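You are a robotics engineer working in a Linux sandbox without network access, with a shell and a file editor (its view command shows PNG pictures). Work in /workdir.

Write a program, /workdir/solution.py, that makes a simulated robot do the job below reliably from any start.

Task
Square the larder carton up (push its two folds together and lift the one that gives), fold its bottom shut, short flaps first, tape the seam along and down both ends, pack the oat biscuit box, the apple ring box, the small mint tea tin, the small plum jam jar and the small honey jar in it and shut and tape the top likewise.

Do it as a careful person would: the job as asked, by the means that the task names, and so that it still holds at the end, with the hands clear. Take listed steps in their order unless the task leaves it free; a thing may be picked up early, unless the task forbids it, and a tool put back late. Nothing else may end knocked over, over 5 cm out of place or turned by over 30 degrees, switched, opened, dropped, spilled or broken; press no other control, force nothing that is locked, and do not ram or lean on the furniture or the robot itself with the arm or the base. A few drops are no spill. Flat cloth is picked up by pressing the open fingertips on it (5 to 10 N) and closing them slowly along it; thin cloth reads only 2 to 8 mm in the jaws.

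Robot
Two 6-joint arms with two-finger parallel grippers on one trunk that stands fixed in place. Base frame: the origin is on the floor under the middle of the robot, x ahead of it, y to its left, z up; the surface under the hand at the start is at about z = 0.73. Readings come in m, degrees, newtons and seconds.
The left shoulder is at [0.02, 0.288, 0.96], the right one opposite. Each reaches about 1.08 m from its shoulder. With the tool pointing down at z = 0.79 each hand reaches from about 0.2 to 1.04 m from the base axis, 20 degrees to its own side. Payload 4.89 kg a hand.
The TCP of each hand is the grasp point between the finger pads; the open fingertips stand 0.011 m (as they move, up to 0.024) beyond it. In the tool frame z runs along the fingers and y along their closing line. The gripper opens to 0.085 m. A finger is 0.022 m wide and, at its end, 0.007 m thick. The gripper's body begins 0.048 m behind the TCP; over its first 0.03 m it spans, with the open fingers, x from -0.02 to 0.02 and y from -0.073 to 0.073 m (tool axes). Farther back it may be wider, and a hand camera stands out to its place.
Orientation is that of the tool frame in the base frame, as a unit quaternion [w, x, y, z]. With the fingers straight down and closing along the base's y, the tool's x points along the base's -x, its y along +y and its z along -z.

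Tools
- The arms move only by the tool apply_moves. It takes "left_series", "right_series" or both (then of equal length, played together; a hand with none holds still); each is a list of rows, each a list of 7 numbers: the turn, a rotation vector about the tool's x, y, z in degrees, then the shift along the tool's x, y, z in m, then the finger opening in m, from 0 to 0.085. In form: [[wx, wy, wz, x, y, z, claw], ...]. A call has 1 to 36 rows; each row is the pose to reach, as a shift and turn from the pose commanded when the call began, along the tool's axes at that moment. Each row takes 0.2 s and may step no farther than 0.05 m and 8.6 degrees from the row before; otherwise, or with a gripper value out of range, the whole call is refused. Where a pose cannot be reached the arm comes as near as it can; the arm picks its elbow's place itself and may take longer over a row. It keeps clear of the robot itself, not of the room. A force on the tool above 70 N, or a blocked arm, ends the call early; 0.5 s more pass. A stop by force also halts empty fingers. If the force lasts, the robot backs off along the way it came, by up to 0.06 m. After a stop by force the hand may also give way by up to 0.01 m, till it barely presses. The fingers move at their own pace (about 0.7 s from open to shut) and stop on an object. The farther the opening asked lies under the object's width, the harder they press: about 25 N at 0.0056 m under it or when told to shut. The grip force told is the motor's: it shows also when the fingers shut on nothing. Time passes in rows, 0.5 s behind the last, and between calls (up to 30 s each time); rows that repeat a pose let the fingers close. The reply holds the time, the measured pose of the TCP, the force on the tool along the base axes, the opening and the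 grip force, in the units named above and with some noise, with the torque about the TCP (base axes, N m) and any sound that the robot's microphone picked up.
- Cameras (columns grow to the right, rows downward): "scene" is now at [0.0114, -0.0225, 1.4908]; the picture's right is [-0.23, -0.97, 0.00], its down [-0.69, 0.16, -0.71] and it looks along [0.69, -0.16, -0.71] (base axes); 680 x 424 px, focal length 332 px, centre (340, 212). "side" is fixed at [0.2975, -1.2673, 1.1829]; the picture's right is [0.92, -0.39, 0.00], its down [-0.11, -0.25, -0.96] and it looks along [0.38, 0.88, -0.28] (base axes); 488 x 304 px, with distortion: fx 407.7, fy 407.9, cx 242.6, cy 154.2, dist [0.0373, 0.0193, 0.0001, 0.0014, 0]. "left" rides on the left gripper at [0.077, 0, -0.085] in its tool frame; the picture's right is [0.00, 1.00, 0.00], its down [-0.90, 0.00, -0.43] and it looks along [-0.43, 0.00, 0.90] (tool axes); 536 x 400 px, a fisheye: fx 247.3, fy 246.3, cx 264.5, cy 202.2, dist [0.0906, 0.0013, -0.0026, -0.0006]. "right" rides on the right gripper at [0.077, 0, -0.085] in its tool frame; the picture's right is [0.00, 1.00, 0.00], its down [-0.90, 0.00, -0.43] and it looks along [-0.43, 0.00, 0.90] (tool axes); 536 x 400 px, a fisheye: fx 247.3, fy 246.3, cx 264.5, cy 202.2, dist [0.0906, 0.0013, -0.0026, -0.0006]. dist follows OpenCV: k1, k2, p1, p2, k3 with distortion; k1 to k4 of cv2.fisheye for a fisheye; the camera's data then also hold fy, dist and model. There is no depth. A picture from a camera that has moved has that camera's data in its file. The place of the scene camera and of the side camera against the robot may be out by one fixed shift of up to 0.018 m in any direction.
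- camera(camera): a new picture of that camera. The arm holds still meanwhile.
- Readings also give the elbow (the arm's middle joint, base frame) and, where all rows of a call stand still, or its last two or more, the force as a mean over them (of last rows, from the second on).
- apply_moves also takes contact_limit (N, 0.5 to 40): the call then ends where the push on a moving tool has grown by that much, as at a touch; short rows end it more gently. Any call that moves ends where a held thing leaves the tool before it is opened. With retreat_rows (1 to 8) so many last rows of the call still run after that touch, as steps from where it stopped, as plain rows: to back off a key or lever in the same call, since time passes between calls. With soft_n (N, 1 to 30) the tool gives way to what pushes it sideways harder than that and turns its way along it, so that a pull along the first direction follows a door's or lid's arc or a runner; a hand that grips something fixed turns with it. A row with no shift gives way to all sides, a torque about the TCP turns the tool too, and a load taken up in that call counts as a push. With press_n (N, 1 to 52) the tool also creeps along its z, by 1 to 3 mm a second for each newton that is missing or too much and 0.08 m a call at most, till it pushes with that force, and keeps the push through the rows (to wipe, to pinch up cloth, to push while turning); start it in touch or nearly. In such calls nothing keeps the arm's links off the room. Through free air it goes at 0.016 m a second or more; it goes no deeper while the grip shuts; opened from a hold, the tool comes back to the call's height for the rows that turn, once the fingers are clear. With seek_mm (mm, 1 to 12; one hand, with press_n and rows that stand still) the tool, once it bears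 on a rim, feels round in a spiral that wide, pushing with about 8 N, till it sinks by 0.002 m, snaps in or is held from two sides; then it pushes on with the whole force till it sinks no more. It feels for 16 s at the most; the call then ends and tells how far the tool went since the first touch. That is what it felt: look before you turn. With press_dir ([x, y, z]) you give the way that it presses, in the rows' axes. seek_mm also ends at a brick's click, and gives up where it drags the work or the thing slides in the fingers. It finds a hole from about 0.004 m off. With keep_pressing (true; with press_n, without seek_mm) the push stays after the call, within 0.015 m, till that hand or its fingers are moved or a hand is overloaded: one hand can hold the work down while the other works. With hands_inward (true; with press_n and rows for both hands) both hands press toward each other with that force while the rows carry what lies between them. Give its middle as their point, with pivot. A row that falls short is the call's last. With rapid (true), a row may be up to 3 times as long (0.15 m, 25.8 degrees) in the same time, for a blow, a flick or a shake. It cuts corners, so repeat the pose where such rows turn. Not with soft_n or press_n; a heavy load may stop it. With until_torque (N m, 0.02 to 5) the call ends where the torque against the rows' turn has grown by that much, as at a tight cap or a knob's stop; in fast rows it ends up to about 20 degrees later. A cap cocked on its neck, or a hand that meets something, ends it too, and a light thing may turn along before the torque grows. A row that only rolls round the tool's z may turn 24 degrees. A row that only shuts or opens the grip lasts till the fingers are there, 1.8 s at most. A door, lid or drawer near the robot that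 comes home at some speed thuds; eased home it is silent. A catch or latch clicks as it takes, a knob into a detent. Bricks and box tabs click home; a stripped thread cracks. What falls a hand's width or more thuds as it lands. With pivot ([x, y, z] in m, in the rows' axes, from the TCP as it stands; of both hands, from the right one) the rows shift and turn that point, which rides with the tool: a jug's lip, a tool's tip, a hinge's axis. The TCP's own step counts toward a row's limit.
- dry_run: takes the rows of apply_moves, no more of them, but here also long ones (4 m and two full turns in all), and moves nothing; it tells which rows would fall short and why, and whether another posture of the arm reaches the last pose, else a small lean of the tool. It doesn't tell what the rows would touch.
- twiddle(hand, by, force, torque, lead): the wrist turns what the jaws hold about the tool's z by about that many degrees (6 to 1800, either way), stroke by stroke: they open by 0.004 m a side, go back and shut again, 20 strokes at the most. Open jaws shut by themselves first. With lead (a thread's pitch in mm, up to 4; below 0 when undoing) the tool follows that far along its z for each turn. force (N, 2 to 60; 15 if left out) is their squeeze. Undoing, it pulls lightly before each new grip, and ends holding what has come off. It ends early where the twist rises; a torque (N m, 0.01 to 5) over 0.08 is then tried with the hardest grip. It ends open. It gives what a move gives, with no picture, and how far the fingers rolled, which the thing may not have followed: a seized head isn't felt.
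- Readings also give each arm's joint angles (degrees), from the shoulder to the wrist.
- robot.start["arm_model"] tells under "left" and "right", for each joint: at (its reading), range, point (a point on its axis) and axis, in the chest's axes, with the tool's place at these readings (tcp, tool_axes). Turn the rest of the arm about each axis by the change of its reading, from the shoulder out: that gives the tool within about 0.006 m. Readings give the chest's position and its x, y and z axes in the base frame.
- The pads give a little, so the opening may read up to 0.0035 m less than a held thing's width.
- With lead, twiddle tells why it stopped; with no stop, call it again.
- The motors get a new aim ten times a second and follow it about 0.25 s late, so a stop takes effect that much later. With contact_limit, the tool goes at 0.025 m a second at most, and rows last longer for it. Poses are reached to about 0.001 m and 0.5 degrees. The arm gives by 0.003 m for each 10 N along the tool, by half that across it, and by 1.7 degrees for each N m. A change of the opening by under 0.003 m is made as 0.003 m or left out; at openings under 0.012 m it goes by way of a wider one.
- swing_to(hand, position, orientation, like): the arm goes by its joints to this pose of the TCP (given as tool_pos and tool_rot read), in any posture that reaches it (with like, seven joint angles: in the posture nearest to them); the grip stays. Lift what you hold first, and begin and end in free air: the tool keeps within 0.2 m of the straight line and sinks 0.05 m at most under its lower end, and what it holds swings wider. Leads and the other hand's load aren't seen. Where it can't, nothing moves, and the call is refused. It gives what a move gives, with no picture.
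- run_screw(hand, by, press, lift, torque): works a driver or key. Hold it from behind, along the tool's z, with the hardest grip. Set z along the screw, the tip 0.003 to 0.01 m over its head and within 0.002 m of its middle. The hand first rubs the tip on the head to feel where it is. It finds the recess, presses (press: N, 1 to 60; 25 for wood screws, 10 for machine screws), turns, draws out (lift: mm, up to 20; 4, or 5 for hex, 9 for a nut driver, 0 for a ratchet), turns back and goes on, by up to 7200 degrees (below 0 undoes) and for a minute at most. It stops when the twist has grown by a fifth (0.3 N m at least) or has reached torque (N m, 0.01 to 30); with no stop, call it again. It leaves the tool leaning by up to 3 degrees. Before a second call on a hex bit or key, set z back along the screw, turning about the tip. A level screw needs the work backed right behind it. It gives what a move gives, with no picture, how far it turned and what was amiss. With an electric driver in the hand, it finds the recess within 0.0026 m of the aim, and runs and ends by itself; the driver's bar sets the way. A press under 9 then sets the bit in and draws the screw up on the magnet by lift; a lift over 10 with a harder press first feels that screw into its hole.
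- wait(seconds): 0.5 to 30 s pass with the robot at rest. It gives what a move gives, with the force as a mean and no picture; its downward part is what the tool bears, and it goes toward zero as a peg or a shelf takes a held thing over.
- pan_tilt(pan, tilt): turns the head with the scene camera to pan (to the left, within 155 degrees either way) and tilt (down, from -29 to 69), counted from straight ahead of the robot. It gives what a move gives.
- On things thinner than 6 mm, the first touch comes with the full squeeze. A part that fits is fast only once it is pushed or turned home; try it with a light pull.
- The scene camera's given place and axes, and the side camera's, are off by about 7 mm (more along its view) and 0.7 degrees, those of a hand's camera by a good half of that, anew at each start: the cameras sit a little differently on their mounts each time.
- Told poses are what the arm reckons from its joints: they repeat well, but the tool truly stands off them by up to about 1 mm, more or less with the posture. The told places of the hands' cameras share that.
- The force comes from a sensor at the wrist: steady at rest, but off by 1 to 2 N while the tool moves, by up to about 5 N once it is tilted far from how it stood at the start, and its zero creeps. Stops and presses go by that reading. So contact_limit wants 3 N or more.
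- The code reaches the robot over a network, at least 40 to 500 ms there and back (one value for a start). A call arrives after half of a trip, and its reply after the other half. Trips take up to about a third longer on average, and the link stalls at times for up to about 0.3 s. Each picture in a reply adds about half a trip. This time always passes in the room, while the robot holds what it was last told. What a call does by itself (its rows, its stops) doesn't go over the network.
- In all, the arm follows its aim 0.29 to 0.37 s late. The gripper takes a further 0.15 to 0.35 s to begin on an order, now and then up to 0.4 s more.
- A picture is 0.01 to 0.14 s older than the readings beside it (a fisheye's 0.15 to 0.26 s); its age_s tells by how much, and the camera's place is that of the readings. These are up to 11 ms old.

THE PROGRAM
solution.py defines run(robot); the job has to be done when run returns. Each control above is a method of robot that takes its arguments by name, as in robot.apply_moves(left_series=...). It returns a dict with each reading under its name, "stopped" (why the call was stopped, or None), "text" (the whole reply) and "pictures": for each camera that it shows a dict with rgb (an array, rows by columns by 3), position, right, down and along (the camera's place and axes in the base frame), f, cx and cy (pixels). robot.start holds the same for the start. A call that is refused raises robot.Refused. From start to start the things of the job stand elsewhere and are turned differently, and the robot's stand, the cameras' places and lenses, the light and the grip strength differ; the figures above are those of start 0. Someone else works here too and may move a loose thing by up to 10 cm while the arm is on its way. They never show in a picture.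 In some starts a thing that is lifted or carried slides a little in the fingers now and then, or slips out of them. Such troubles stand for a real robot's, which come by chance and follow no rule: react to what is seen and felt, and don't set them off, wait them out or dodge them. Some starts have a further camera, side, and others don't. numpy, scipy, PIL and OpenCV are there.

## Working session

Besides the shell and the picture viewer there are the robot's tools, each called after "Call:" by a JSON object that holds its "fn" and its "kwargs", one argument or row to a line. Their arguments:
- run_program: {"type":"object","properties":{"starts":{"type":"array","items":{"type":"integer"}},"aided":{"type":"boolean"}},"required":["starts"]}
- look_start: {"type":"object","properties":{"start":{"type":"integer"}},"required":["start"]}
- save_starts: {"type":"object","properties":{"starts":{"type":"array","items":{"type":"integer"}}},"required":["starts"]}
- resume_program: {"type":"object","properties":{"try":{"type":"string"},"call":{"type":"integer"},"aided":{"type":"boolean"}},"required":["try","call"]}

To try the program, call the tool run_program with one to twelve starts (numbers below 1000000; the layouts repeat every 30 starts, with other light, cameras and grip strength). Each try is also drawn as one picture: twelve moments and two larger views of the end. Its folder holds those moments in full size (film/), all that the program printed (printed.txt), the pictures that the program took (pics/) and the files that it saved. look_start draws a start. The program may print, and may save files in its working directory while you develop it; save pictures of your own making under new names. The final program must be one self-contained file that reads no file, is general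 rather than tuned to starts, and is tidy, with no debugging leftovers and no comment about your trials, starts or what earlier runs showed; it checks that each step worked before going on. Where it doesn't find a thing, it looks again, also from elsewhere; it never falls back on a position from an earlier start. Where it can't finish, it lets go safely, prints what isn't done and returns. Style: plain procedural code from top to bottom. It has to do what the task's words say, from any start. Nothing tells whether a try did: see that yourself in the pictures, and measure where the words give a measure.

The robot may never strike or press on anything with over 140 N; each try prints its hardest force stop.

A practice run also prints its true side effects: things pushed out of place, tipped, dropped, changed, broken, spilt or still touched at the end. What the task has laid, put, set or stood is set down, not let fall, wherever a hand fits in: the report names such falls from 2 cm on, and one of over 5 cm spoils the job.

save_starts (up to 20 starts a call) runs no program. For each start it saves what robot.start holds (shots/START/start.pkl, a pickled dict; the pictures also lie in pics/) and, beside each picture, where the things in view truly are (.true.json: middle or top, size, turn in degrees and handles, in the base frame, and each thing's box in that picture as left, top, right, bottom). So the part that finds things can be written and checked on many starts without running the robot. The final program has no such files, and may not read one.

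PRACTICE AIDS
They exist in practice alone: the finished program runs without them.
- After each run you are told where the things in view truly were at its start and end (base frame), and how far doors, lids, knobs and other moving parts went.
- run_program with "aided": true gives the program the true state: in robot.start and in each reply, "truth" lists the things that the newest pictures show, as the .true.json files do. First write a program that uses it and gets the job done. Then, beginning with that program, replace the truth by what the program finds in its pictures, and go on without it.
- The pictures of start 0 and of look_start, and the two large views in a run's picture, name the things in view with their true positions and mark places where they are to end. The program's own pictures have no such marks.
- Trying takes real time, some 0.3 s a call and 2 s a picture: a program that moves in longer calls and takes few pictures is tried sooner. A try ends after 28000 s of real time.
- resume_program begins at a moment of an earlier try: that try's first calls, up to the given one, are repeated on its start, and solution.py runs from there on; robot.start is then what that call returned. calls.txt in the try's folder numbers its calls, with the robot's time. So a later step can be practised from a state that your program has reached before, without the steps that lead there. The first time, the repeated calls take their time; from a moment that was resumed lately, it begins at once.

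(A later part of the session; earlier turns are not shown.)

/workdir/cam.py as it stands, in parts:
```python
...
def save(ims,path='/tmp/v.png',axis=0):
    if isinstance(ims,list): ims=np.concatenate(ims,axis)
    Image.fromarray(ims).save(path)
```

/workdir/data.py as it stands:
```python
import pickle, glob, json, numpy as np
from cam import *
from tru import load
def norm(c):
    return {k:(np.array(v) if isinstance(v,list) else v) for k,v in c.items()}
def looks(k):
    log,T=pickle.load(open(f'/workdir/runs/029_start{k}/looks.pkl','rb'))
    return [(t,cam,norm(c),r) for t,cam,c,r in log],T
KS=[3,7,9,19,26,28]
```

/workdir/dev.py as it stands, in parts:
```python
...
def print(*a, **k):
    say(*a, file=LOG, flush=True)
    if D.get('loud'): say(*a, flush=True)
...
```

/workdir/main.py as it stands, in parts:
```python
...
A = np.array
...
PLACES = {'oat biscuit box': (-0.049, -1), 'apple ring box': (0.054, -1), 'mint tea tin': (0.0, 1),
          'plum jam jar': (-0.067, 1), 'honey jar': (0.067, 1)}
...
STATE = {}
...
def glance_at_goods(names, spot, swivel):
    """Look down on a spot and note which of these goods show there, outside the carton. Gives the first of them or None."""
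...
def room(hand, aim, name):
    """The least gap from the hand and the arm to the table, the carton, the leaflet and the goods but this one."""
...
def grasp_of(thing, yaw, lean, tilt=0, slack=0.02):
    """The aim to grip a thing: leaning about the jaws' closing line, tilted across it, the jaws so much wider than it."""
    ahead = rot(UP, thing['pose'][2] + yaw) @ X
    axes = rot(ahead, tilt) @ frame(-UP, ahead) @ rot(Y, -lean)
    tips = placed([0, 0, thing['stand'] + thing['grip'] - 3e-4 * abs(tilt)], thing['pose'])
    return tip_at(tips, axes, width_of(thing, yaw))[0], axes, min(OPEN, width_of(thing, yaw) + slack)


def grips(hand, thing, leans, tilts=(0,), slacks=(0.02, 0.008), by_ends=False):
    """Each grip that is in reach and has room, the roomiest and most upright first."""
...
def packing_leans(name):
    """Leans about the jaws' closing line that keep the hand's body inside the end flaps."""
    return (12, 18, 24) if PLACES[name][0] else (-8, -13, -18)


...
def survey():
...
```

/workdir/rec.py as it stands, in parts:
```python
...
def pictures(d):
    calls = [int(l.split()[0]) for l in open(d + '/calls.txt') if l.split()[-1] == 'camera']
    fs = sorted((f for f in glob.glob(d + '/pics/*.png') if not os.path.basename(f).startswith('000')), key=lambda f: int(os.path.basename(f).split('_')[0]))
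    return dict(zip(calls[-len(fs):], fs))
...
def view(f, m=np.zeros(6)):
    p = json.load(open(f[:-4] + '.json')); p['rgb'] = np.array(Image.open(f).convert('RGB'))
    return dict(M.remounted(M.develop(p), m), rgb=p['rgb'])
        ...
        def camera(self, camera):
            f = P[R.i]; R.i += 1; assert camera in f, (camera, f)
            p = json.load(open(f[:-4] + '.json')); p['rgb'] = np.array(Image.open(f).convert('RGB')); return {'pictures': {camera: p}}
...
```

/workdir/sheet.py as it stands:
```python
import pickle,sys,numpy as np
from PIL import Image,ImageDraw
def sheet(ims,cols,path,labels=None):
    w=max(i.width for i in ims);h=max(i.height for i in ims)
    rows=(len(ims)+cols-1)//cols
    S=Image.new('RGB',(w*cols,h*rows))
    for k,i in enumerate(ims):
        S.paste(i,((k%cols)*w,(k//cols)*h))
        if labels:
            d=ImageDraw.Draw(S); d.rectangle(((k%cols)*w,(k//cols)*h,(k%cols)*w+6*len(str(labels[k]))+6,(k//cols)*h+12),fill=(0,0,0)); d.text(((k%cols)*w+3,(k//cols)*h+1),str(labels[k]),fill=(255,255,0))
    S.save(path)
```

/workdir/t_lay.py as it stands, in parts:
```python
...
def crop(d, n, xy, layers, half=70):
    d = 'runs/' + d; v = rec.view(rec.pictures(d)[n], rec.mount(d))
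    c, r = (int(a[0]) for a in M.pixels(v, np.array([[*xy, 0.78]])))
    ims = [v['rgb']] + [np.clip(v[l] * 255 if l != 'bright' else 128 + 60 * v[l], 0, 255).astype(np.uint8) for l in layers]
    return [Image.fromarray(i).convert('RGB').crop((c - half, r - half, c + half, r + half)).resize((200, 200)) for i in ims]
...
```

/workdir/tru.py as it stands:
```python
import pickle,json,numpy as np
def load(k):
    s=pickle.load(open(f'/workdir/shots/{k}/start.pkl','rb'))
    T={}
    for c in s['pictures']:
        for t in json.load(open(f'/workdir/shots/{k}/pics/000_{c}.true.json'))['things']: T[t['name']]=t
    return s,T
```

```bash
cd /workdir; cat src/f_pack.py | sed -n '1,/^def pick/p'; sed -n '/^def set_down/,$p' src/f_pack.py
```

```text
# ---------------------------------------------------------------- packing

def over_carton(point):
    return np.all(np.abs((point[:2] - STATE['carton'][:2]) @ rot(UP, STATE['carton'][2])[:2, :2]) < [HALF_X, HALF_Y])


def glance_at_goods(names, spot, swivel):
    """Look down on a spot and note which of these goods show there, outside the carton. Gives the first of them or None."""
    view = look('right', A([*spot[:2], TABLE + 0.06]), 0.26, swivel)
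    seen = find_goods(blotted(view, placed(corners_of(standing_carton('top')), STATE['carton'])), names, spot)
    note('goods', {n: (t['pose'], t['stand'], t['size'][2], t['score']) for n, t in seen.items()})
    for name, thing in seen.items():
        if thing['score'] > 0.75 or thing['coloured'] and name not in STATE['goods']:
            STATE['goods'][name], STATE['last seen'][name] = thing, thing['pose']
    return seen.get(names[0])


def look_at_goods(names):
    """Find the first of these goods in the middle of a picture: where it last was, or else in widening rings."""
    last = STATE['last seen'][names[0]]
    rings = [last + radius * rot(UP, angle) @ X for radius in (0.17, 0.36) for angle in range(0, 360, 60)]
    for spot, swivel in [(last, 35), (last, -80)] + [(spot, 35) for spot in rings if distance_to(STATE['table']['top'], spot) < 0.02]:
        for _ in range(2):
            thing = glance_at_goods(names, spot, swivel)
            if thing is None:
                break
            if thing['score'] > (0.62 if thing['coloured'] else 0.75) and apart(thing, {'pose': spot}) < 0.05:
                return thing
            spot = thing['pose']
    raise Failed(f'the {names[0]} is not to be seen')


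def room(hand, aim, name):
    """The least gap from the hand and the arm to the table, the carton, the leaflet and the goods but this one."""
    half = aim[2] / 2
    own = np.vstack([box([-0.011, 0.011], [-half - 0.009, half + 0.009], [0.015]), box([-0.012, 0.012], [-half - 0.031, half + 0.031], [-0.028]),
                     box([-0.018, 0.018], [-0.07, 0.07], [-0.08]), box([-0.058, 0.06, 0.1], [-0.018, 0.018], [-0.088, -0.115])])
    bends = np.vstack([skeleton(hand, joints_for(hand, *aim[:2]))[0][:-1], aim[0] - 0.135 * aim[1][:, 2]])
    points = np.vstack([aim[0] + own @ aim[1].T, *np.linspace(bends[:-1], bends[1:], 8)])
    blocks = [(STATE['carton'], A([HALF_X + 0.008, HALF_Y + 0.008, 0.18]))]
    blocks += [(other['pose'], other['size'] * ([0.5, 0.5, 1] if other['turn'] else [0.45, 0.45, 1]) + other['stand'] * UP)
               for other in STATE['goods'].values() if other['name'] != name]
    gaps = [np.linalg.norm(np.maximum(np.abs((points - placed([0, 0, 0], pose)) @ rot(UP, pose[2])) - sizes, 0), axis=1) for pose, sizes in blocks]
    gaps.append(np.hypot(distance_to(STATE['table']['leaflet'], points), np.maximum(0, points[:, 2] - TABLE - 0.27)))
    gaps.append(np.append([1] * 4, points[4:, 2] - TABLE - BOARD / 2))
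    return np.min(np.min(gaps, axis=0) - 0.04 * (np.arange(len(points)) >= len(own)))


def width_of(thing, yaw):
    return thing['size'][0 if yaw % 180 else 1]


def grasp_of(thing, yaw, lean, tilt=0, slack=0.02):
    """The aim to grip a thing: leaning about the jaws' closing line, tilted across it, the jaws so much wider than it."""
    ahead = rot(UP, thing['pose'][2] + yaw) @ X
    axes = rot(ahead, tilt) @ frame(-UP, ahead) @ rot(Y, -lean)
    tips = placed([0, 0, thing['stand'] + thing['grip'] - 3e-4 * abs(tilt)], thing['pose'])
    return tip_at(tips, axes, width_of(thing, yaw))[0], axes, min(OPEN, width_of(thing, yaw) + slack)


def grips(hand, thing, leans, tilts=(0,), slacks=(0.02, 0.008), by_ends=False):
    """Each grip that is in reach and has room, the roomiest and most upright first."""
    yaws = range(0, 360, thing['turn'] * (1 if by_ends and 0.06 < thing['size'][0] < 0.07 else 2) or 15)
    ranked = []
    for grip in product(yaws, leans, tilts, slacks):
        aim = grasp_of(thing, *grip)
        if reaches(hand, aim, shifted(aim, LIFT * UP)):
            gap = room(hand, aim, thing['name'])
            if gap > 0.25 * grip[3] - 0.001:
                awkward = 3e-4 * abs(grip[1]) + 1e-3 * abs(grip[2]) + 1e-5 * abs(joints_for(hand, *aim[:2])[5])
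                ranked.append((awkward - min(gap, 0.015) - 2 * grip[3], grip))
    return [grip for _, grip in sorted(ranked)]


def packing_leans(name):
    """Leans about the jaws' closing line that keep the hand's body inside the end flaps."""
    return (12, 18, 24) if PLACES[name][0] else (-8, -13, -18)


def pick(hand, thing, grip):
def set_down(hand, name, aim):
    """Carry the held thing to this aim, low where the way is free, and let go when it stands."""
    above, near = ((aim[0] + up * UP, aim[1], STATE[hand][2]) for up in (LIFT, 0.03))
    low = [row[hand] for row in rows_along([{hand: above}], 0.02, 6)]
    if reaches(hand, STATE[hand], *low) and all(room(hand, passed, name) > 0.035 for passed in low):
        move(hand, above, near, step=0.025, hold=2)
    else:
        travel(hand, near, max(1.0, STATE[hand][0][2]))
    if not nudge(hand, -0.048 * UP, step=0.002, touch=4):
        raise Failed(f'nothing was felt under the {name}')
    let_go(hand, name)
    nudge(hand, LIFT * UP, step=0.015)


def packing_aim(thing, foot, lean, up):
    """The aim with the thing this high over its place. Low down the hand tips toward the middle, to clear the long flaps."""
    pose = STATE['carton']
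    ex = axes_of(pose)[0]
    x, side = PLACES[thing['name']]
    tilt = np.interp(up, [0.09, 0.17], [thing['aside'] * 600, 0])
    axes = rot(ex, tilt * side) @ frame(-UP, ex if x <= 0 else -ex) @ rot(Y, -lean)
    y = side * (thing['aside'] + thing['grip'] * sin(tilt))
    return placed([x, y, up + thing['size'][1] / 2 * sin(tilt)], pose, FLOOR) - axes @ foot, axes, STATE['right'][2]


def put_in_carton(thing, foot, lean):
    name, aim = thing['name'], partial(packing_aim, thing, foot, lean)
    travel('right', aim(0.19), aim(0.2)[0][2])
    if move('right', *map(aim, (0.17, 0.13, 0.09, 0.012)), step=0.006, touch=6) and STATE['right'][0][2] > aim(0.035)[0][2]:
        raise Failed(f'the {name} met something on the way into the carton')
    nudge('right', 0.003 * (PLACES[name][1] * axes_of(STATE['carton'])[1] + UP))
    touched = nudge('right', -0.033 * UP, step=0.002, touch=4)
    note('set', name, touched, STATE['right'][0] - aim(0)[0], force('right'))
    if not touched or STATE['right'][0][2] > aim(0.03)[0][2]:
        raise Failed(f'the floor was not felt under the {name}')
    let_go('right', name)
    nudge('right', 0.025 * UP, step=0.005)
    move('right', *map(aim, (0.045, 0.09, 0.13, 0.17)), step=0.02)


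def move_to_bare_table(thing, table):
    """Set one of the goods down where the right hand can take it for packing. Tells whether there was a way."""
    name, pose = thing['name'], thing['pose']
    foot = box([-1, 0, 1], [-1, 1], [0]) * thing['size'] / 2
    spots = table['grid'][::2, ::2].reshape(-1, 3)
    spots = spots[(distance_to(~table['bare'], spots) > 0.05) & (np.linalg.norm(spots - BASE['right'], axis=1) < 0.97)]
    places = [A([*spot[:2], pose[2] + turn]) for spot in sorted(spots, key=lambda s: np.linalg.norm(s[:2] - pose[:2])) for turn in (0, 45, -45, 90, -90)]
    places = [place for place in places if distance_to(~table['bare'], placed(foot, place)).min() > 0.027]
    for tilts, hand in product(((0,), (-20, 20)), ('left', 'right')):
        for grip, place in product(grips(hand, thing, range(-64, 65, 8), tilts, by_ends=True)[:12], places[:1000]):
            there = dict(thing, pose=place, stand=0)
            aim = grasp_of(there, *grip[:2])
            if reaches(hand, aim, shifted(aim, LIFT * UP)) and room(hand, aim, name) > 0.012 and all(
                    grips('right', dict(there, pose=place + [0.01, 0.01, error]), packing_leans(name), slacks=[0.02]) for error in (-5, 5)):
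                pick(hand, thing, grip)
                set_down(hand, name, aim)
                STATE['goods'][name] = there
                park('left')
                return True
    return False


def make_way(thing):
    """Bring a thing within reach or, where others crowd it, move the nearest of them."""
    table = table_map(next(scene_views()))
    others = [other for other in STATE['goods'].values() if other['name'] != thing['name'] and apart(thing, other) < 0.12]
    if not any(move_to_bare_table(other, table) for other in [thing] + sorted(others, key=partial(apart, thing))):
        raise Failed(f'the {thing["name"]} cannot be gripped')


def fell_into_carton(name):
    """Whether a thing that was last over the carton is seen in it."""
    if not over_carton(STATE['last seen'][name]):
        return False
    inside = find_goods(look('right', placed([0, 0, 0.06], STATE['carton']), 0.33), PLACES, STATE['carton'])
    return name in inside and over_carton(inside[name]['pose'])


def pack_first(names):
    for _ in range(4):
        thing = look_at_goods(names)
        for grip in grips('right', thing, packing_leans(names[0])):
            try:
                return put_in_carton(thing, pick('right', thing, grip), grip[1])
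            finally:
                STATE['last seen'][names[0]] = STATE['right'][0]
        make_way(thing)
    raise Failed(f'the {names[0]} cannot be gripped for packing')


def pack(names):
    find_carton(partial(standing_carton, 'top'))
    if fell_into_carton(names[0]):
        print(f'The {names[0]} fell into the carton and is left as it lies.')
    else:
        pack_first(names)
    STATE['goods'].pop(names[0], None)
```

```bash
cd /workdir; python - <<'E'
import rec,os
from sheet import sheet
from PIL import Image
d='runs/071_start136'; P=rec.pictures(d); L=[l.split() for l in open(d+'/calls.txt')]
print(' '.join(f"{l[0]}:{float(l[1]):.0f}{'' if l[-1]=='apply_moves' else '/'+(os.path.basename(P[int(l[0])])[4:-4] if int(l[0]) in P else l[-1])}" for l in L if l[0].isdigit() and int(l[0])>=185))
ks=[k for k in sorted(P) if k>=190][-12:]
sheet([Image.open(P[k]).convert('RGB') for k in ks if True][1:7],3,'/tmp/v.png',[str(k) for k in ks][1:7])
E
```

```text
185:655 186:658 187:661 188:669 189:676 190:677 191:679 192:680 193:685 194:686/right 195:688 196:690 197:690/right 198:695 199:696/right 200:717 201:717/right 202:730 203:730/right 204:733 205:735 206:737 207:744 208:746 209:751 210:751/right 211:757 212:757/right 213:771 214:771/scene 215:780 216:780/right 217:782 218:783 219:784 220:793 221:794 222:800 223:800/right 224:805 225:805/right 226:818 227:818/scene 228:827 229:827/right 230:829 231:830 232:832 233:840 234:842 235:847 236:847/right 237:852 238:854 239:854/right 240:869 241:869/scene 242:876 243:876/left 244:878 245:880 246:882 247:888
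```

View /tmp/v.png

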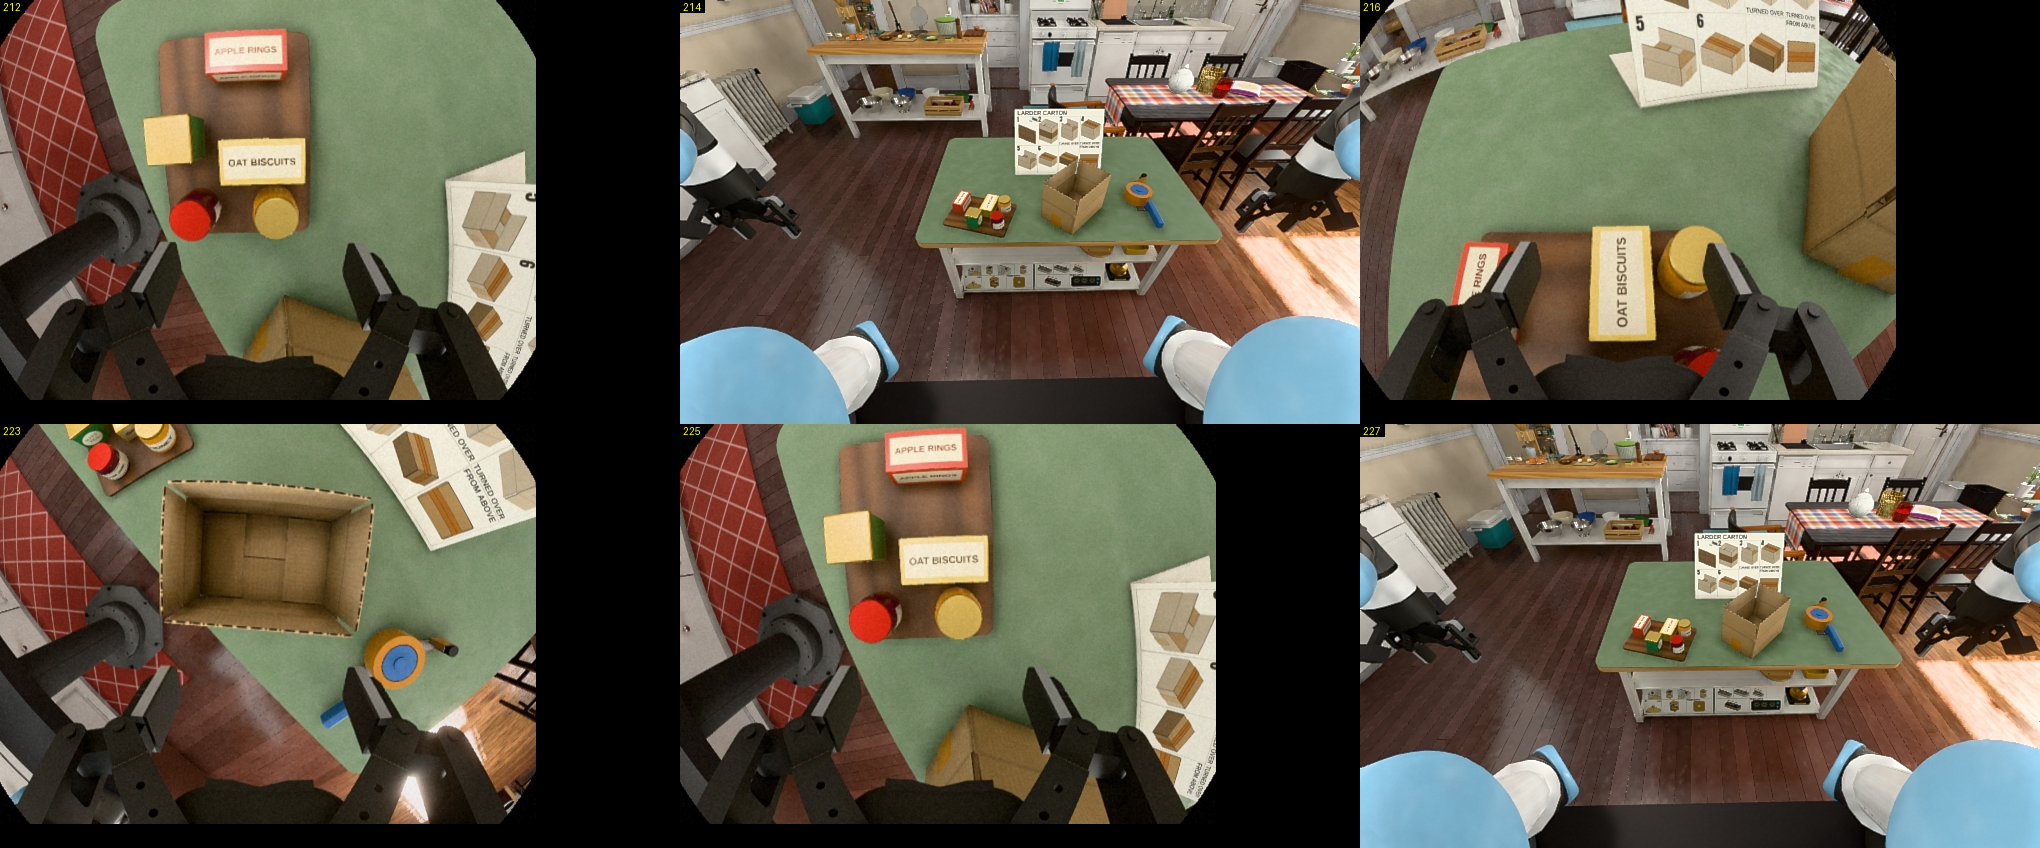

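```bash
cd /workdir; sed -n '/^GOODS\|^SIZES\|^PLACES/,/^$/p' main.py | head -30; sed -n '/^def find_goods/,/^def /p' main.py; sed -n '/^def travel/,/^def /p' main.py; cat > t136.py <<'E'
import rec, main as M, numpy as np, json
from main import *
d='runs/071_start136'; P=rec.pictures(d); S=rec.survey(d); m=STATE['mount']['right']
STATE['carton']=A([0.788,-0.227,-45.]); STATE['goods']={}
for n in (201,212,225,239):
    v=rec.view(P[n],m); M.look=lambda *a:v
    t=glance_at_goods(list(PLACES),STATE['last seen']['oat biscuit box'],35)
    print(n,{k:(x['pose'].round(3).tolist(),round(x['score'],2),x['stand']) for k,x in STATE['goods'].items()})
    print(' pack',grips('right',t,packing_leans(t['name']))[:3])
    for h in ('left','right'):
        g=grips(h,t,range(-64,65,8),(0,),by_ends=True); print(' ',h,[(x,round(room(h,grasp_of(t,*x),t['name']),4)) for x in g[:5]])
for n in (203,216,229,243):
    p=json.load(open(P[n][:-4]+'.json')); print(n,P[n][-9:],np.round(p['position'],3),np.round(p['along'],2),np.round(p['right'],2))
E
python t136.py
```

```text
PLACES = {'oat biscuit box': (-0.049, -1), 'apple ring box': (0.054, -1), 'mint tea tin': (0.0, 1),
          'plum jam jar': (-0.067, 1), 'honey jar': (0.067, 1)}
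HUES = dict(zip(PLACES, ('yellow', 'ruddy', 'green', 'ruddy', 'yellow')))
LIFT = 0.09

def find_goods(view, names, near):
    """{name: thing}, the best matches first: of the upright tops, then, with those blotted out, of all stances and looks.

    A box's outline is much the same on either face, so its top counts for more.
    """
    found = {}
    for least, stances, count in ((0.87, UPRIGHT, 1), (0.58, UPRIGHT + FALLEN, 2)):
        things = [match(view, way, looks, [*near[:2], 0], 0.22, way['turn'])
                  for way in stances if way['name'] in names and way['name'] not in found for looks in way['looks'][:count]]
        for thing in sorted(things, key=lambda thing: 0.25 * thing['vague'] - thing['score']):
            taken = any(name == thing['name'] or apart(thing, other) < 0.04 for name, other in found.items())
            if thing['score'] > least and not taken and distance_to(STATE['table']['top'] & ~STATE['table']['leaflet'], thing['pose']) < 0.03:
                found[thing['name']] = thing
                view = blotted(view, placed(corners_of(thing['looks'][0]), thing['pose'], TABLE + thing['stand']))
    return found


def apart(thing, other):
def travel(hand, aim, height=CLEAR):
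    """Up, across by the joints, and down to the aim. There, in free air, any drift of the commanded pose is taken out."""
    start, end = raised(hand, STATE[hand], height), raised(hand, aim, height)
    first, last = joints_for(hand, *start[:2]), joints_for(hand, *end[:2])
    way = [start]
    for share in np.linspace(0, 1, 120)[1:-1]:
        (*_, position), axes = skeleton(hand, first + share * (last - first))
        if np.linalg.norm(position - way[-1][0]) > 0.034 or np.linalg.norm(turn_between(way[-1][1], axes)) > 6.4:
            way.append((position, axes, aim[2]))
    move(hand, *way, end, aim, step=0.045, turn=8.4, hold=2)
    position, axes, _ = read_aim(hand)
    note('arrived', hand, (position - aim[0]) * 1000, turn_between(axes, aim[1]))
    if np.linalg.norm(position - aim[0]) > 0.0025 or np.linalg.norm(turn_between(axes, aim[1])) > 0.6:
        STATE[hand] = read_aim(hand)
        move(hand, aim, hold=2)


def parking(hand):
201 {'oat biscuit box': ([0.814, 0.142, -17.559], np.float32(1.0), np.float64(0.01)), 'plum jam jar': ([0.701, 0.084, 0.0], np.float32(1.0), np.float64(0.01)), 'mint tea tin': ([0.714, 0.173, -17.738], np.float32(1.0), np.float64(0.01)), 'apple ring box': ([0.818, 0.234, -16.537], np.float32(0.9), np.float64(0.01)), 'honey jar': ([0.792, 0.056, 0.0], np.float32(0.89), np.float64(0.01))}
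 pack [(180, 18, 0, 0.02), (180, 24, 0, 0.02), (180, 18, 0, 0.008)]
  left [((180, 0, 0, 0.02), np.float64(0.0107)), ((180, 8, 0, 0.02), np.float64(0.0102)), ((180, -8, 0, 0.02), np.float64(0.0085)), ((180, 16, 0, 0.02), np.float64(0.0093)), ((180, 24, 0, 0.02), np.float64(0.0104))]
  right [((180, 16, 0, 0.02), np.float64(0.0093)), ((0, -16, 0, 0.02), np.float64(0.0093)), ((180, 24, 0, 0.02), np.float64(0.0104)), ((0, -24, 0, 0.02), np.float64(0.0104)), ((180, 32, 0, 0.02), np.float64(0.0089))]
212 {'oat biscuit box': ([0.797, 0.118, -18.192], np.float32(1.0), np.float64(0.01)), 'plum jam jar': ([0.701, 0.084, -0.0], np.float32(1.0), np.float64(0.01)), 'mint tea tin': ([0.714, 0.173, -16.472], np.float32(1.0), np.float64(0.01)), 'apple ring box': ([0.818, 0.234, -16.474], np.float32(0.93), np.float64(0.01)), 'honey jar': ([0.793, 0.056, -0.0], np.float32(0.96), np.float64(0.01))}
 pack []
  left [((180, 56, 0, 0.008), np.float64(0.002))]
  right [((180, 56, 0, 0.008), np.float64(0.002)), ((0, -56, 0, 0.008), np.float64(0.0012))]
225 {'oat biscuit box': ([0.795, 0.118, -18.469], np.float32(1.0), np.float64(0.01)), 'plum jam jar': ([0.701, 0.084, 0.0], np.float32(1.0), np.float64(0.01)), 'mint tea tin': ([0.715, 0.172, -17.328], np.float32(1.0), np.float64(0.01)), 'apple ring box': ([0.818, 0.234, -17.771], np.float32(0.98), np.float64(0.01)), 'honey jar': ([0.792, 0.055, 0.0], np.float32(0.99), np.float64(0.01))}
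 pack []
  left [((180, 48, 0, 0.008), np.float64(0.0016)), ((180, 56, 0, 0.008), np.float64(0.0024))]
  right [((0, -40, 0, 0.008), np.float64(0.0014)), ((180, 48, 0, 0.008), np.float64(0.0016)), ((180, 56, 0, 0.008), np.float64(0.0024)), ((0, -56, 0, 0.008), np.float64(0.0024))]
239 {'oat biscuit box': ([0.797, 0.117, -17.969], np.float32(1.0), np.float64(0.01)), 'plum jam jar': ([0.701, 0.083, 0.0], np.float32(1.0), np.float64(0.01)), 'mint tea tin': ([0.715, 0.172, -17.393], np.float32(1.0), np.float64(0.01)), 'apple ring box': ([0.818, 0.234, -17.308], np.float32(0.93), np.float64(0.01)), 'honey jar': ([0.793, 0.055, 0.0], np.float32(1.0), np.float64(0.01))}
 pack []
  left [((180, 56, 0, 0.008), np.float64(0.0023))]
  right [((0, -40, 0, 0.008), np.float64(0.0013)), ((180, 56, 0, 0.008), np.float64(0.0023)), ((0, -56, 0, 0.008), np.float64(0.0017))]
203 right.png [0.711 0.175 0.931] [ 0.65 -0.21 -0.73] [0.3  0.95 0.  ]
216 right.png [0.756 0.13  0.978] [ 0.49 -0.15 -0.86] [-0.3  -0.95 -0.  ]
229 right.png [0.754 0.13  0.976] [ 0.49 -0.15 -0.86] [-0.3  -0.95  0.  ]
243 _left.png [0.673 0.157 0.867] [ 0.91 -0.3  -0.28] [ 0.31  0.95 -0.  ]
```

```bash
cd /workdir; python - <<'E'
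import rec,os
from sheet import sheet
from PIL import Image
ims=[];lab=[]
for k,ns in ((130,(110,112)),(137,(378,380)),(151,(111,114)),(131,(110,113))):
    P=rec.pictures(f'runs/071_start{k}')
    for n in ns:
        im=Image.open(P[n]).convert('RGB')
        if 'scene' in P[n]: im=im.crop((140,40,600,384))
        ims.append(im.resize((460,344))); lab.append(f'{k} {n}')
sheet(ims,4,'/tmp/v.png',lab)
E
```

```text
(no output)
```

View /tmp/v.png

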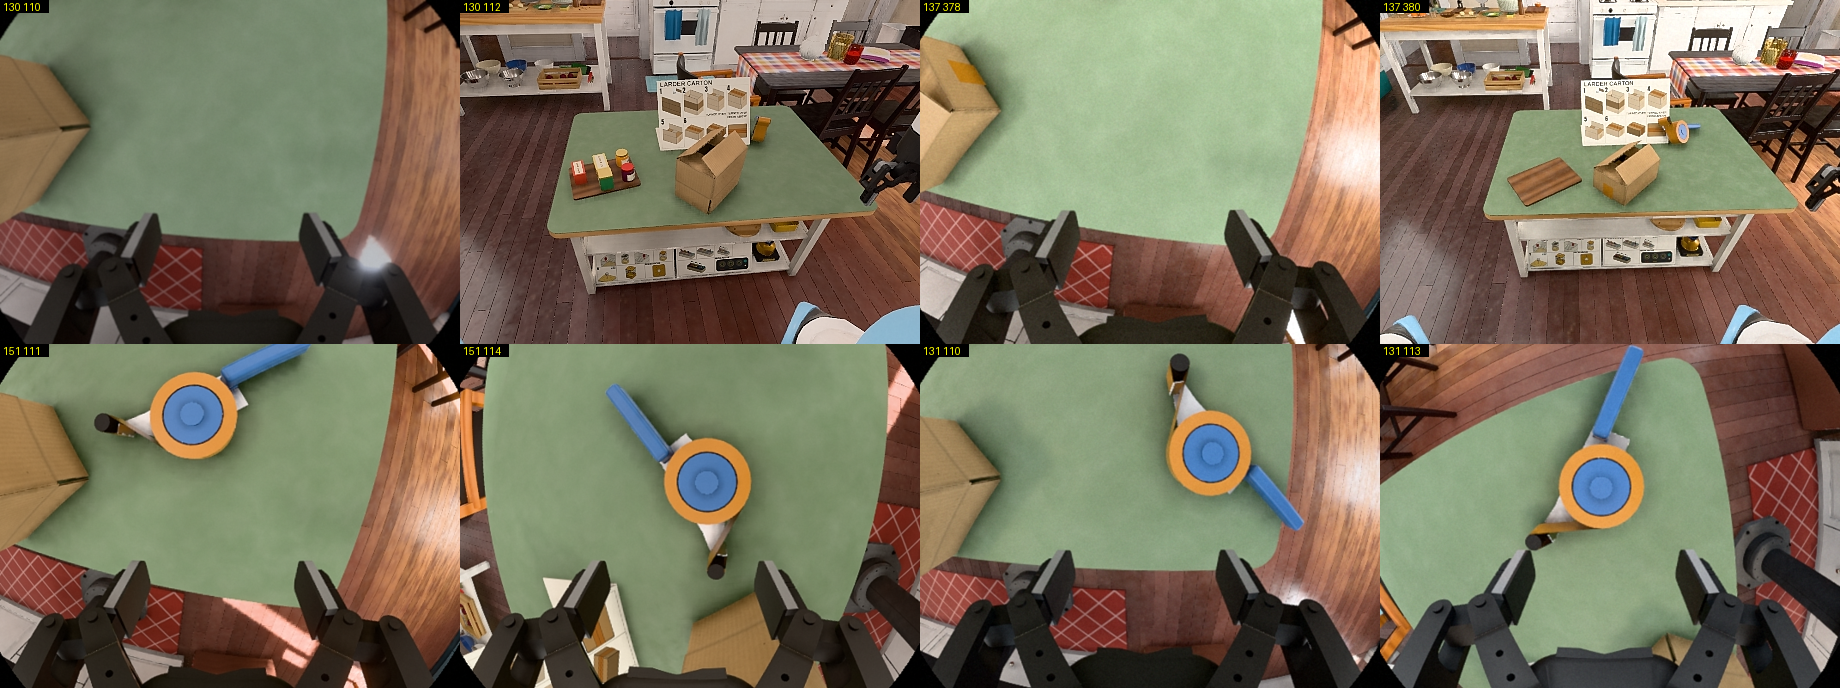

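```bash
cd /workdir; cat > exp_peek.py <<'E'
from PIL import Image
def run(robot):
    r = robot.start
    print(r['stopped'], '|', r['right_width'], r['right_grip_force'], r['right_contact_force'], r['right_tool_pos'], r['text'].partition('heard')[2][:40])
    for c in ('right', 'left', 'scene'):
        r = robot.camera(camera=c)
        Image.fromarray(r['pictures'][c]['rgb']).save(f'o_{c}.png')
        print([(t.get('centre') or t.get('middle'), t.get('yaw'), t.get('tilt')) for t in (r.get('truth') or []) if isinstance(t, dict) and 'gun' in str(t.get('name'))])
    r = robot.wait(seconds=1)
    print(r['right_width'], r['right_contact_force'])
E
cp exp_peek.py solution.py
```

```text
(no output)
```

Call:
{"fn": "resume_program", "kwargs": {
  "try": "071_start130",
  "call": 105
}}

```text
start 130: the program ran to its end; ended at 394 s after 4 calls; force stops 0; side effects: lp carton back bottom is still touched; lp carton front bottom is still touched; picture: runs/072_start130/film.png
truly, at the start (base frame, m): larder carton middle [0.841, -0.201, 0.732], turned -71.0 degrees; oat biscuit box middle [0.931, 0.129, 0.761], turned 14.0 degrees; larder carton inside top [0.799, -0.215, 0.808], turned -71.0 degrees; apple ring box middle [0.888, 0.211, 0.765], turned 14.0 degrees; small mint tea tin middle [0.83, 0.105, 0.774], turned 14.0 degrees; small plum jam jar middle [0.864, 0.02, 0.771], turned 14.0 degrees; small honey jar middle [0.958, 0.043, 0.771], turned 14.0 degrees; larder carton left bottom flap middle [0.749, -0.195, 0.738], turned to 0.0 degrees (shut 90.0, open 0.0); larder carton front bottom flap middle [0.757, -0.23, 0.732], turned to 0.0 degrees (shut 90.0, open 0.0); larder carton back bottom flap middle [0.805, -0.372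, 0.741], turned to 0.0 degrees (shut 90.0, open 0.0); larder carton right bottom flap middle [0.819, -0.404, 0.734], turned to -0.0 degrees (shut 90.0, open 0.0); larder carton left wall middle [0.83, -0.168, 0.738], turned to 2.0 degrees (shut 90.0, open 0.0); larder carton back wall middle [0.889, -0.343, 0.741], turned to 178.0 degrees (shut 90.0, open 0.0); larder carton right wall middle [0.9, -0.377, 0.734], turned to 2.0 degrees (shut 90.0, open 0.0)
truly, at the end (base frame, m): larder carton middle [0.858, -0.244, 0.856], turned 134.0 degrees; oat biscuit box middle [0.931, 0.129, 0.761], turned 14.0 degrees; larder carton inside top [0.802, -0.297, 0.901], turned 134.0 degrees; apple ring box middle [0.888, 0.211, 0.765], turned 14.0 degrees; small mint tea tin middle [0.83, 0.105, 0.774], turned 14.0 degrees; small plum jam jar middle [0.864, 0.02, 0.771], turned 14.0 degrees; small honey jar middle [0.958, 0.043, 0.771], turned 14.0 degrees; larder carton right bottom flap middle [0.75, -0.243, 0.904], turned to 89.5 degrees (shut 90.0, open 0.0); larder carton right wall middle [0.724, -0.215, 0.856], turned to 88.8 degrees (shut 90.0, open 0.0); larder carton back bottom flap middle [0.773, -0.322, 0.909], turned to 86.6 degrees (shut 90.0, open 0.0); larder carton front bottom flap middle [0.83, -0.27, 0.91], turned to 86.3 degrees (shut 90.0, open 0.0); larder carton back wall middle [0.745, -0.348, 0.856], turned to 91.2 degrees (shut 90.0, open 0.0); larder carton left bottom flap middle [0.853, -0.349, 0.904], turned to 89.5 degrees (shut 90.0, open 0.0); larder carton right top flap middle [0.724, -0.215, 0.772], turned to -0.0 degrees (shut 90.0, open 0.0); larder carton back top flap middle [0.746, -0.347, 0.768], turned to 1.6 degrees (shut 90.0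, open 0.0); larder carton left wall middle [0.879, -0.377, 0.856], turned to 88.8 degrees (shut 90.0, open 0.0)
truly, parts that move: larder carton left bottom flap turns from 90 (shut) to 0 (open) degrees: 0 at the start, 0 to 112.6 on the way, 89.5 at the end; larder carton front bottom flap turns from 90 (shut) to 0 (open) degrees: 0 at the start, 0 to 90.3 on the way, 86.3 at the end; larder carton back bottom flap turns from 90 (shut) to 0 (open) degrees: 0 at the start, -7.4 to 90.3 on the way, 86.6 at the end; larder carton right bottom flap turns from 90 (shut) to 0 (open) degrees: -0 at the start, -0 to 131.1 on the way, 89.5 at the end; larder carton left wall turns from 90 (shut) to 0 (open) degrees: 2 at the start, 2 to 135 on the way, 88.8 at the end; larder carton back wall turns from 90 (shut) to 0 (open) degrees: 178 at the start, 45 to 178 on the way, 91.2 at the end; larder carton right wall turns from 90 (shut) to 0 (open) degrees: 2 at the start, 2 to 135 on the way, 88.8 at the end; larder carton back top flap turns from 90 (shut) to 0 (open) degrees: 0 at the start, -0.3 to 3.2 on the way, 1.6 at the end
stopped in row 9 (right hand): the held thing left the tool; the commanded pose is now the measured one | 0.0 33.1 [-1.0, 0.3, -0.3] [0.8899, -0.4329, 1.1652] : thud
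stopped in row 9 (right hand): th
[]
[]
[]
0.0 [-1.0, 0.1, -0.4]
```

```bash
cd /workdir; cp final.py solution.py; cat t_lay.py | head -60; sed -n '/^def reaches/,/^def first_in/p' main.py; sed -n '/^def stance/,/^FALLEN/p' main.py | head -50; sed -n 1,16p main.py
```

```text
import sys, numpy as np, rec, sheet, main as M
from PIL import Image
def crop(d, n, xy, layers, half=70):
    d = 'runs/' + d; v = rec.view(rec.pictures(d)[n], rec.mount(d))
    c, r = (int(a[0]) for a in M.pixels(v, np.array([[*xy, 0.78]])))
    ims = [v['rgb']] + [np.clip(v[l] * 255 if l != 'bright' else 128 + 60 * v[l], 0, 255).astype(np.uint8) for l in layers]
    return [Image.fromarray(i).convert('RGB').crop((c - half, r - half, c + half, r + half)).resize((200, 200)) for i in ims]
if __name__ == '__main__':
    ims = []
    for d, n, xy in (('055_start24', 177, (.772, .13)), ('055_start25', 176, (.863, .175)), ('057_start21', 186, (.878, .362)), ('057_start7', 315, (.848, .092)),
                     ('057_start20', 199, (.932, .208)), ('057_start3', 301, (.94, -.085)), ('057_start11', 262, (.68, .18)), ('057_start7', 312, (.876, -.087))):
        ims += crop(d, n, xy, ('red', 'bright', 'goods'))
    sheet.sheet(ims, 8, '/tmp/v.png')
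def reaches(hand, *aims):
    """Whether the arm can go through these aims without a jump of its wrist."""
    before = None
    for aim in aims:
        joints = joints_for(hand, *aim[:2])
        if joints is None or np.any(joints < JOINT_RANGE[:, 0]) or np.any(joints > JOINT_RANGE[:, 1]):
            return False
        if before is not None and abs(joints[5] - before[5]) > 180:
            return False
        before = joints
    return True


def first_in_reach(hand, choices, aims_for):
def stance(name, size, turn, top=None, grip=None):
    """One way for one of the goods to stand, or to lie after a fall.

    It has a size, a turn either way that covers all its yaws, looks to know it by, and a place for the fingertips.
    """
    length, width, height = size
    if 'jar' not in name:
        body = slab(length / 2, width / 2, 0, height)
    elif top:
        body = np.vstack([disc(0, 0, width / 2, 0, 0.045), disc(0, 0, 0.0235, height)])
    else:
        body = disc(0, 0, 0.025, -length / 2, length / 2) @ rot(Y, 90) + height / 2 * UP
    return {'name': name, 'size': A(size), 'turn': turn, 'looks': [top] * bool(top) + [{'goods': [body]}],
            'grip': grip or height - 0.018, 'aside': 0.022 if top else 0.036}


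UPRIGHT = [
    stance('oat biscuit box', (0.095, 0.05, 0.042), 90, {'bright': [slab(0.0475, 0.025, 0.042)]}),
    stance('apple ring box', (0.085, 0.045, 0.05), 90, {'red': [slab(0.0425, 0.0225, 0.05)], 'label': [slab(0.0375, 0.0168, 0.05)]}),
    stance('mint tea tin', (0.051, 0.051, 0.068), 45, {'bright': [slab(0.0241, 0.0241, 0.068)]}),
    stance('plum jam jar', (0.052, 0.052, 0.062), 0, {'red': [disc(0, 0, 0.0235, 0.062)]}),
    stance('honey jar', (0.052, 0.052, 0.062), 0, {'bright': [disc(0, 0, 0.0235, 0.062)]}),
]
FALLEN = [
"""Square a flat carton up, shut and tape its bottom, pack five groceries, shut and tape its top.

Lengths are in metres and angles in degrees. A pose on the table is (x, y, yaw). The carton's
own x runs along its seam, away from the left arm. A hand's aim is (position, axes, opening).
"""
from functools import partial
from itertools import product

import cv2
import numpy as np
from scipy.optimize import minimize
from scipy.spatial.transform import Rotation

A = np.array
X, Y, UP = np.eye(3)
TABLE = 0.73
```

```bash
cd /workdir; cat lay.py | head -70; cat exp_lay.py | head -50
```

```text
import sys, pickle, numpy as np, cv2
from PIL import Image
import main as M
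from tru import load
from data import norm
from sheet import sheet
A=np.array
C, L = pickle.load(open('coarse.pkl', 'rb')), pickle.load(open('leaf.pkl', 'rb'))
ims=[]
for k in map(int, sys.argv[1:]):
    s,T=load(k); view=M.develop(norm(s['pictures']['scene'])); t=M.table_map(view)
    im=np.full((100,160,3),40,np.uint8); im[t['top']]=(110,110,110); im[t['bare']]=(90,150,90); im[t['leaflet']]=(230,230,230)
    Z=4; im=cv2.resize(im,None,fx=Z,fy=Z,interpolation=cv2.INTER_NEAREST)
    def poly(P,c):
        q=((A(P)[:,:2]-[0.3,-0.9])*100*Z+Z/2)[:,::-1].astype(np.int32); cv2.polylines(im,[cv2.convexHull(q)],True,c,1)
    w=M.choose_work_place(t,C[k][0])
    poly(M.placed(M.slab(.113,.078,0),w),(255,0,255)); poly(M.placed(M.corners_of(M.FLAT_CARTON),C[k][0]),(255,200,0))
    for p in M.GUN['blue']+M.GUN['orange']+[M.disc(.142,-.051,.012,0)]: poly(M.placed(p,C[k][1]),(0,120,255))
    poly(M.placed(M.box([-.212,.212],[0,.145],[0]),L[k]),(255,0,0))
    for n in M.GOODS:
        for m,x in T.items():
            if m.endswith(n) and 'goal' not in m: poly(M.placed(M.slab(M.GOODS[n][0]/2,M.GOODS[n][1]/2,0),[*x['centre'][:2],x['yaw']]),(255,255,0) if 'box' in n else (0,255,255))
    for h in M.BASE: poly(M.disc(*M.BASE[h][:2],0.92,0),(255,255,255))
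    ims.append(Image.fromarray(im[::-1,::-1][:-40,60:-20].copy()))
sheet(ims,3,'/tmp/v.png',sys.argv[1:])
import sys
sys.path.insert(0, '/workdir')
import dev, pickle
from main import *

def run(robot):
    dev.start(robot)
    dev.steps('pack the oat biscuit box')
    find_carton(partial(standing_carton, 'top'))
    names = list(GOODS)
    goods = look_at_goods(names)
    table = table_map(next(scene_views()))
    spots = table['grid'][::2, ::2].reshape(-1, 3)
    spots = spots[(distance_to(~table['bare'], spots) > 0.07) & (np.linalg.norm(spots - BASE['right'], axis=1) < 0.9)]
    used = []
    def lay(name, on_board):
        pose, stand, _ = goods[name]
        blocks = blocks_around(goods, name)
        for hand in ('right', 'left'):
            for yaw, lean in grasps(hand, name, pose, stand, (-42, 42), blocks):
                g = grasp_of(name, pose, stand, yaw, lean)
                centre = placed([0, 0, stand + GOODS[name][2] / 2], pose)
                turn = rot(g[1][:, 1], 90 * np.sign(lean))
                cands = [placed([0, 0, stand], pose)] if on_board else sorted((s for s in spots if all(np.linalg.norm(s - u) > 0.11 for u in used)), key=lambda s: np.linalg.norm(s[:2] - pose[:2]))[:40]
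                for s in cands:
                    aim = s + UP * GOODS[name][1] / 2 + turn @ (g[0] - centre), turn @ g[1], g[2]
                    if reaches(hand, aim, shifted(aim, 0.1 * UP)) and room(aim, blocks) > 0.01:
                        pick(hand, name, pose, stand, yaw, lean)
                        set_down(hand, name, (*aim[:2], STATE[hand][2]))
                        park('left'); used.append(s); goods[name] = A([*s[:2], 0]), 0, 1
                        return
        dev.print('no way', name)
    def tumble(name):
        pose, stand, _ = goods[name]
        blocks = blocks_around(goods, name)
        for hand in ('right', 'left'):
            for yaw, lean in grasps(hand, name, pose, stand, (0, -10, 10), blocks):
                g = grasp_of(name, pose, stand, yaw, lean)
                for s, sign in product(sorted((s for s in spots if all(np.linalg.norm(s - u) > 0.15 for u in used)), key=lambda s: np.linalg.norm(s[:2] - pose[:2]))[:60], (1, -1)):
                    turn = rot(level(g[1][:, 0]), 58 * sign)
                    aim = s + UP * 0.046, turn @ g[1], g[2]
                    if reaches(hand, aim, shifted(aim, 0.1 * UP)) and room(aim, blocks) > 0.03:
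                        pick(hand, name, pose, stand, yaw, lean)
                        travel(hand, (aim[0] + 0.04 * UP, aim[1], STATE[hand][2]))
                        nudge(hand, -0.06 * UP, step=0.003, touch=4)
                        STATE['put down'] = {}
                        set_jaws(hand, 0.075)
                        nudge(hand, -0.06 * aim[1][:, 2] + 0.01 * UP, step=0.01)
                        park('left'); used.append(s); goods[name] = A([*s[:2], 0]), 0, 1
                        return
```

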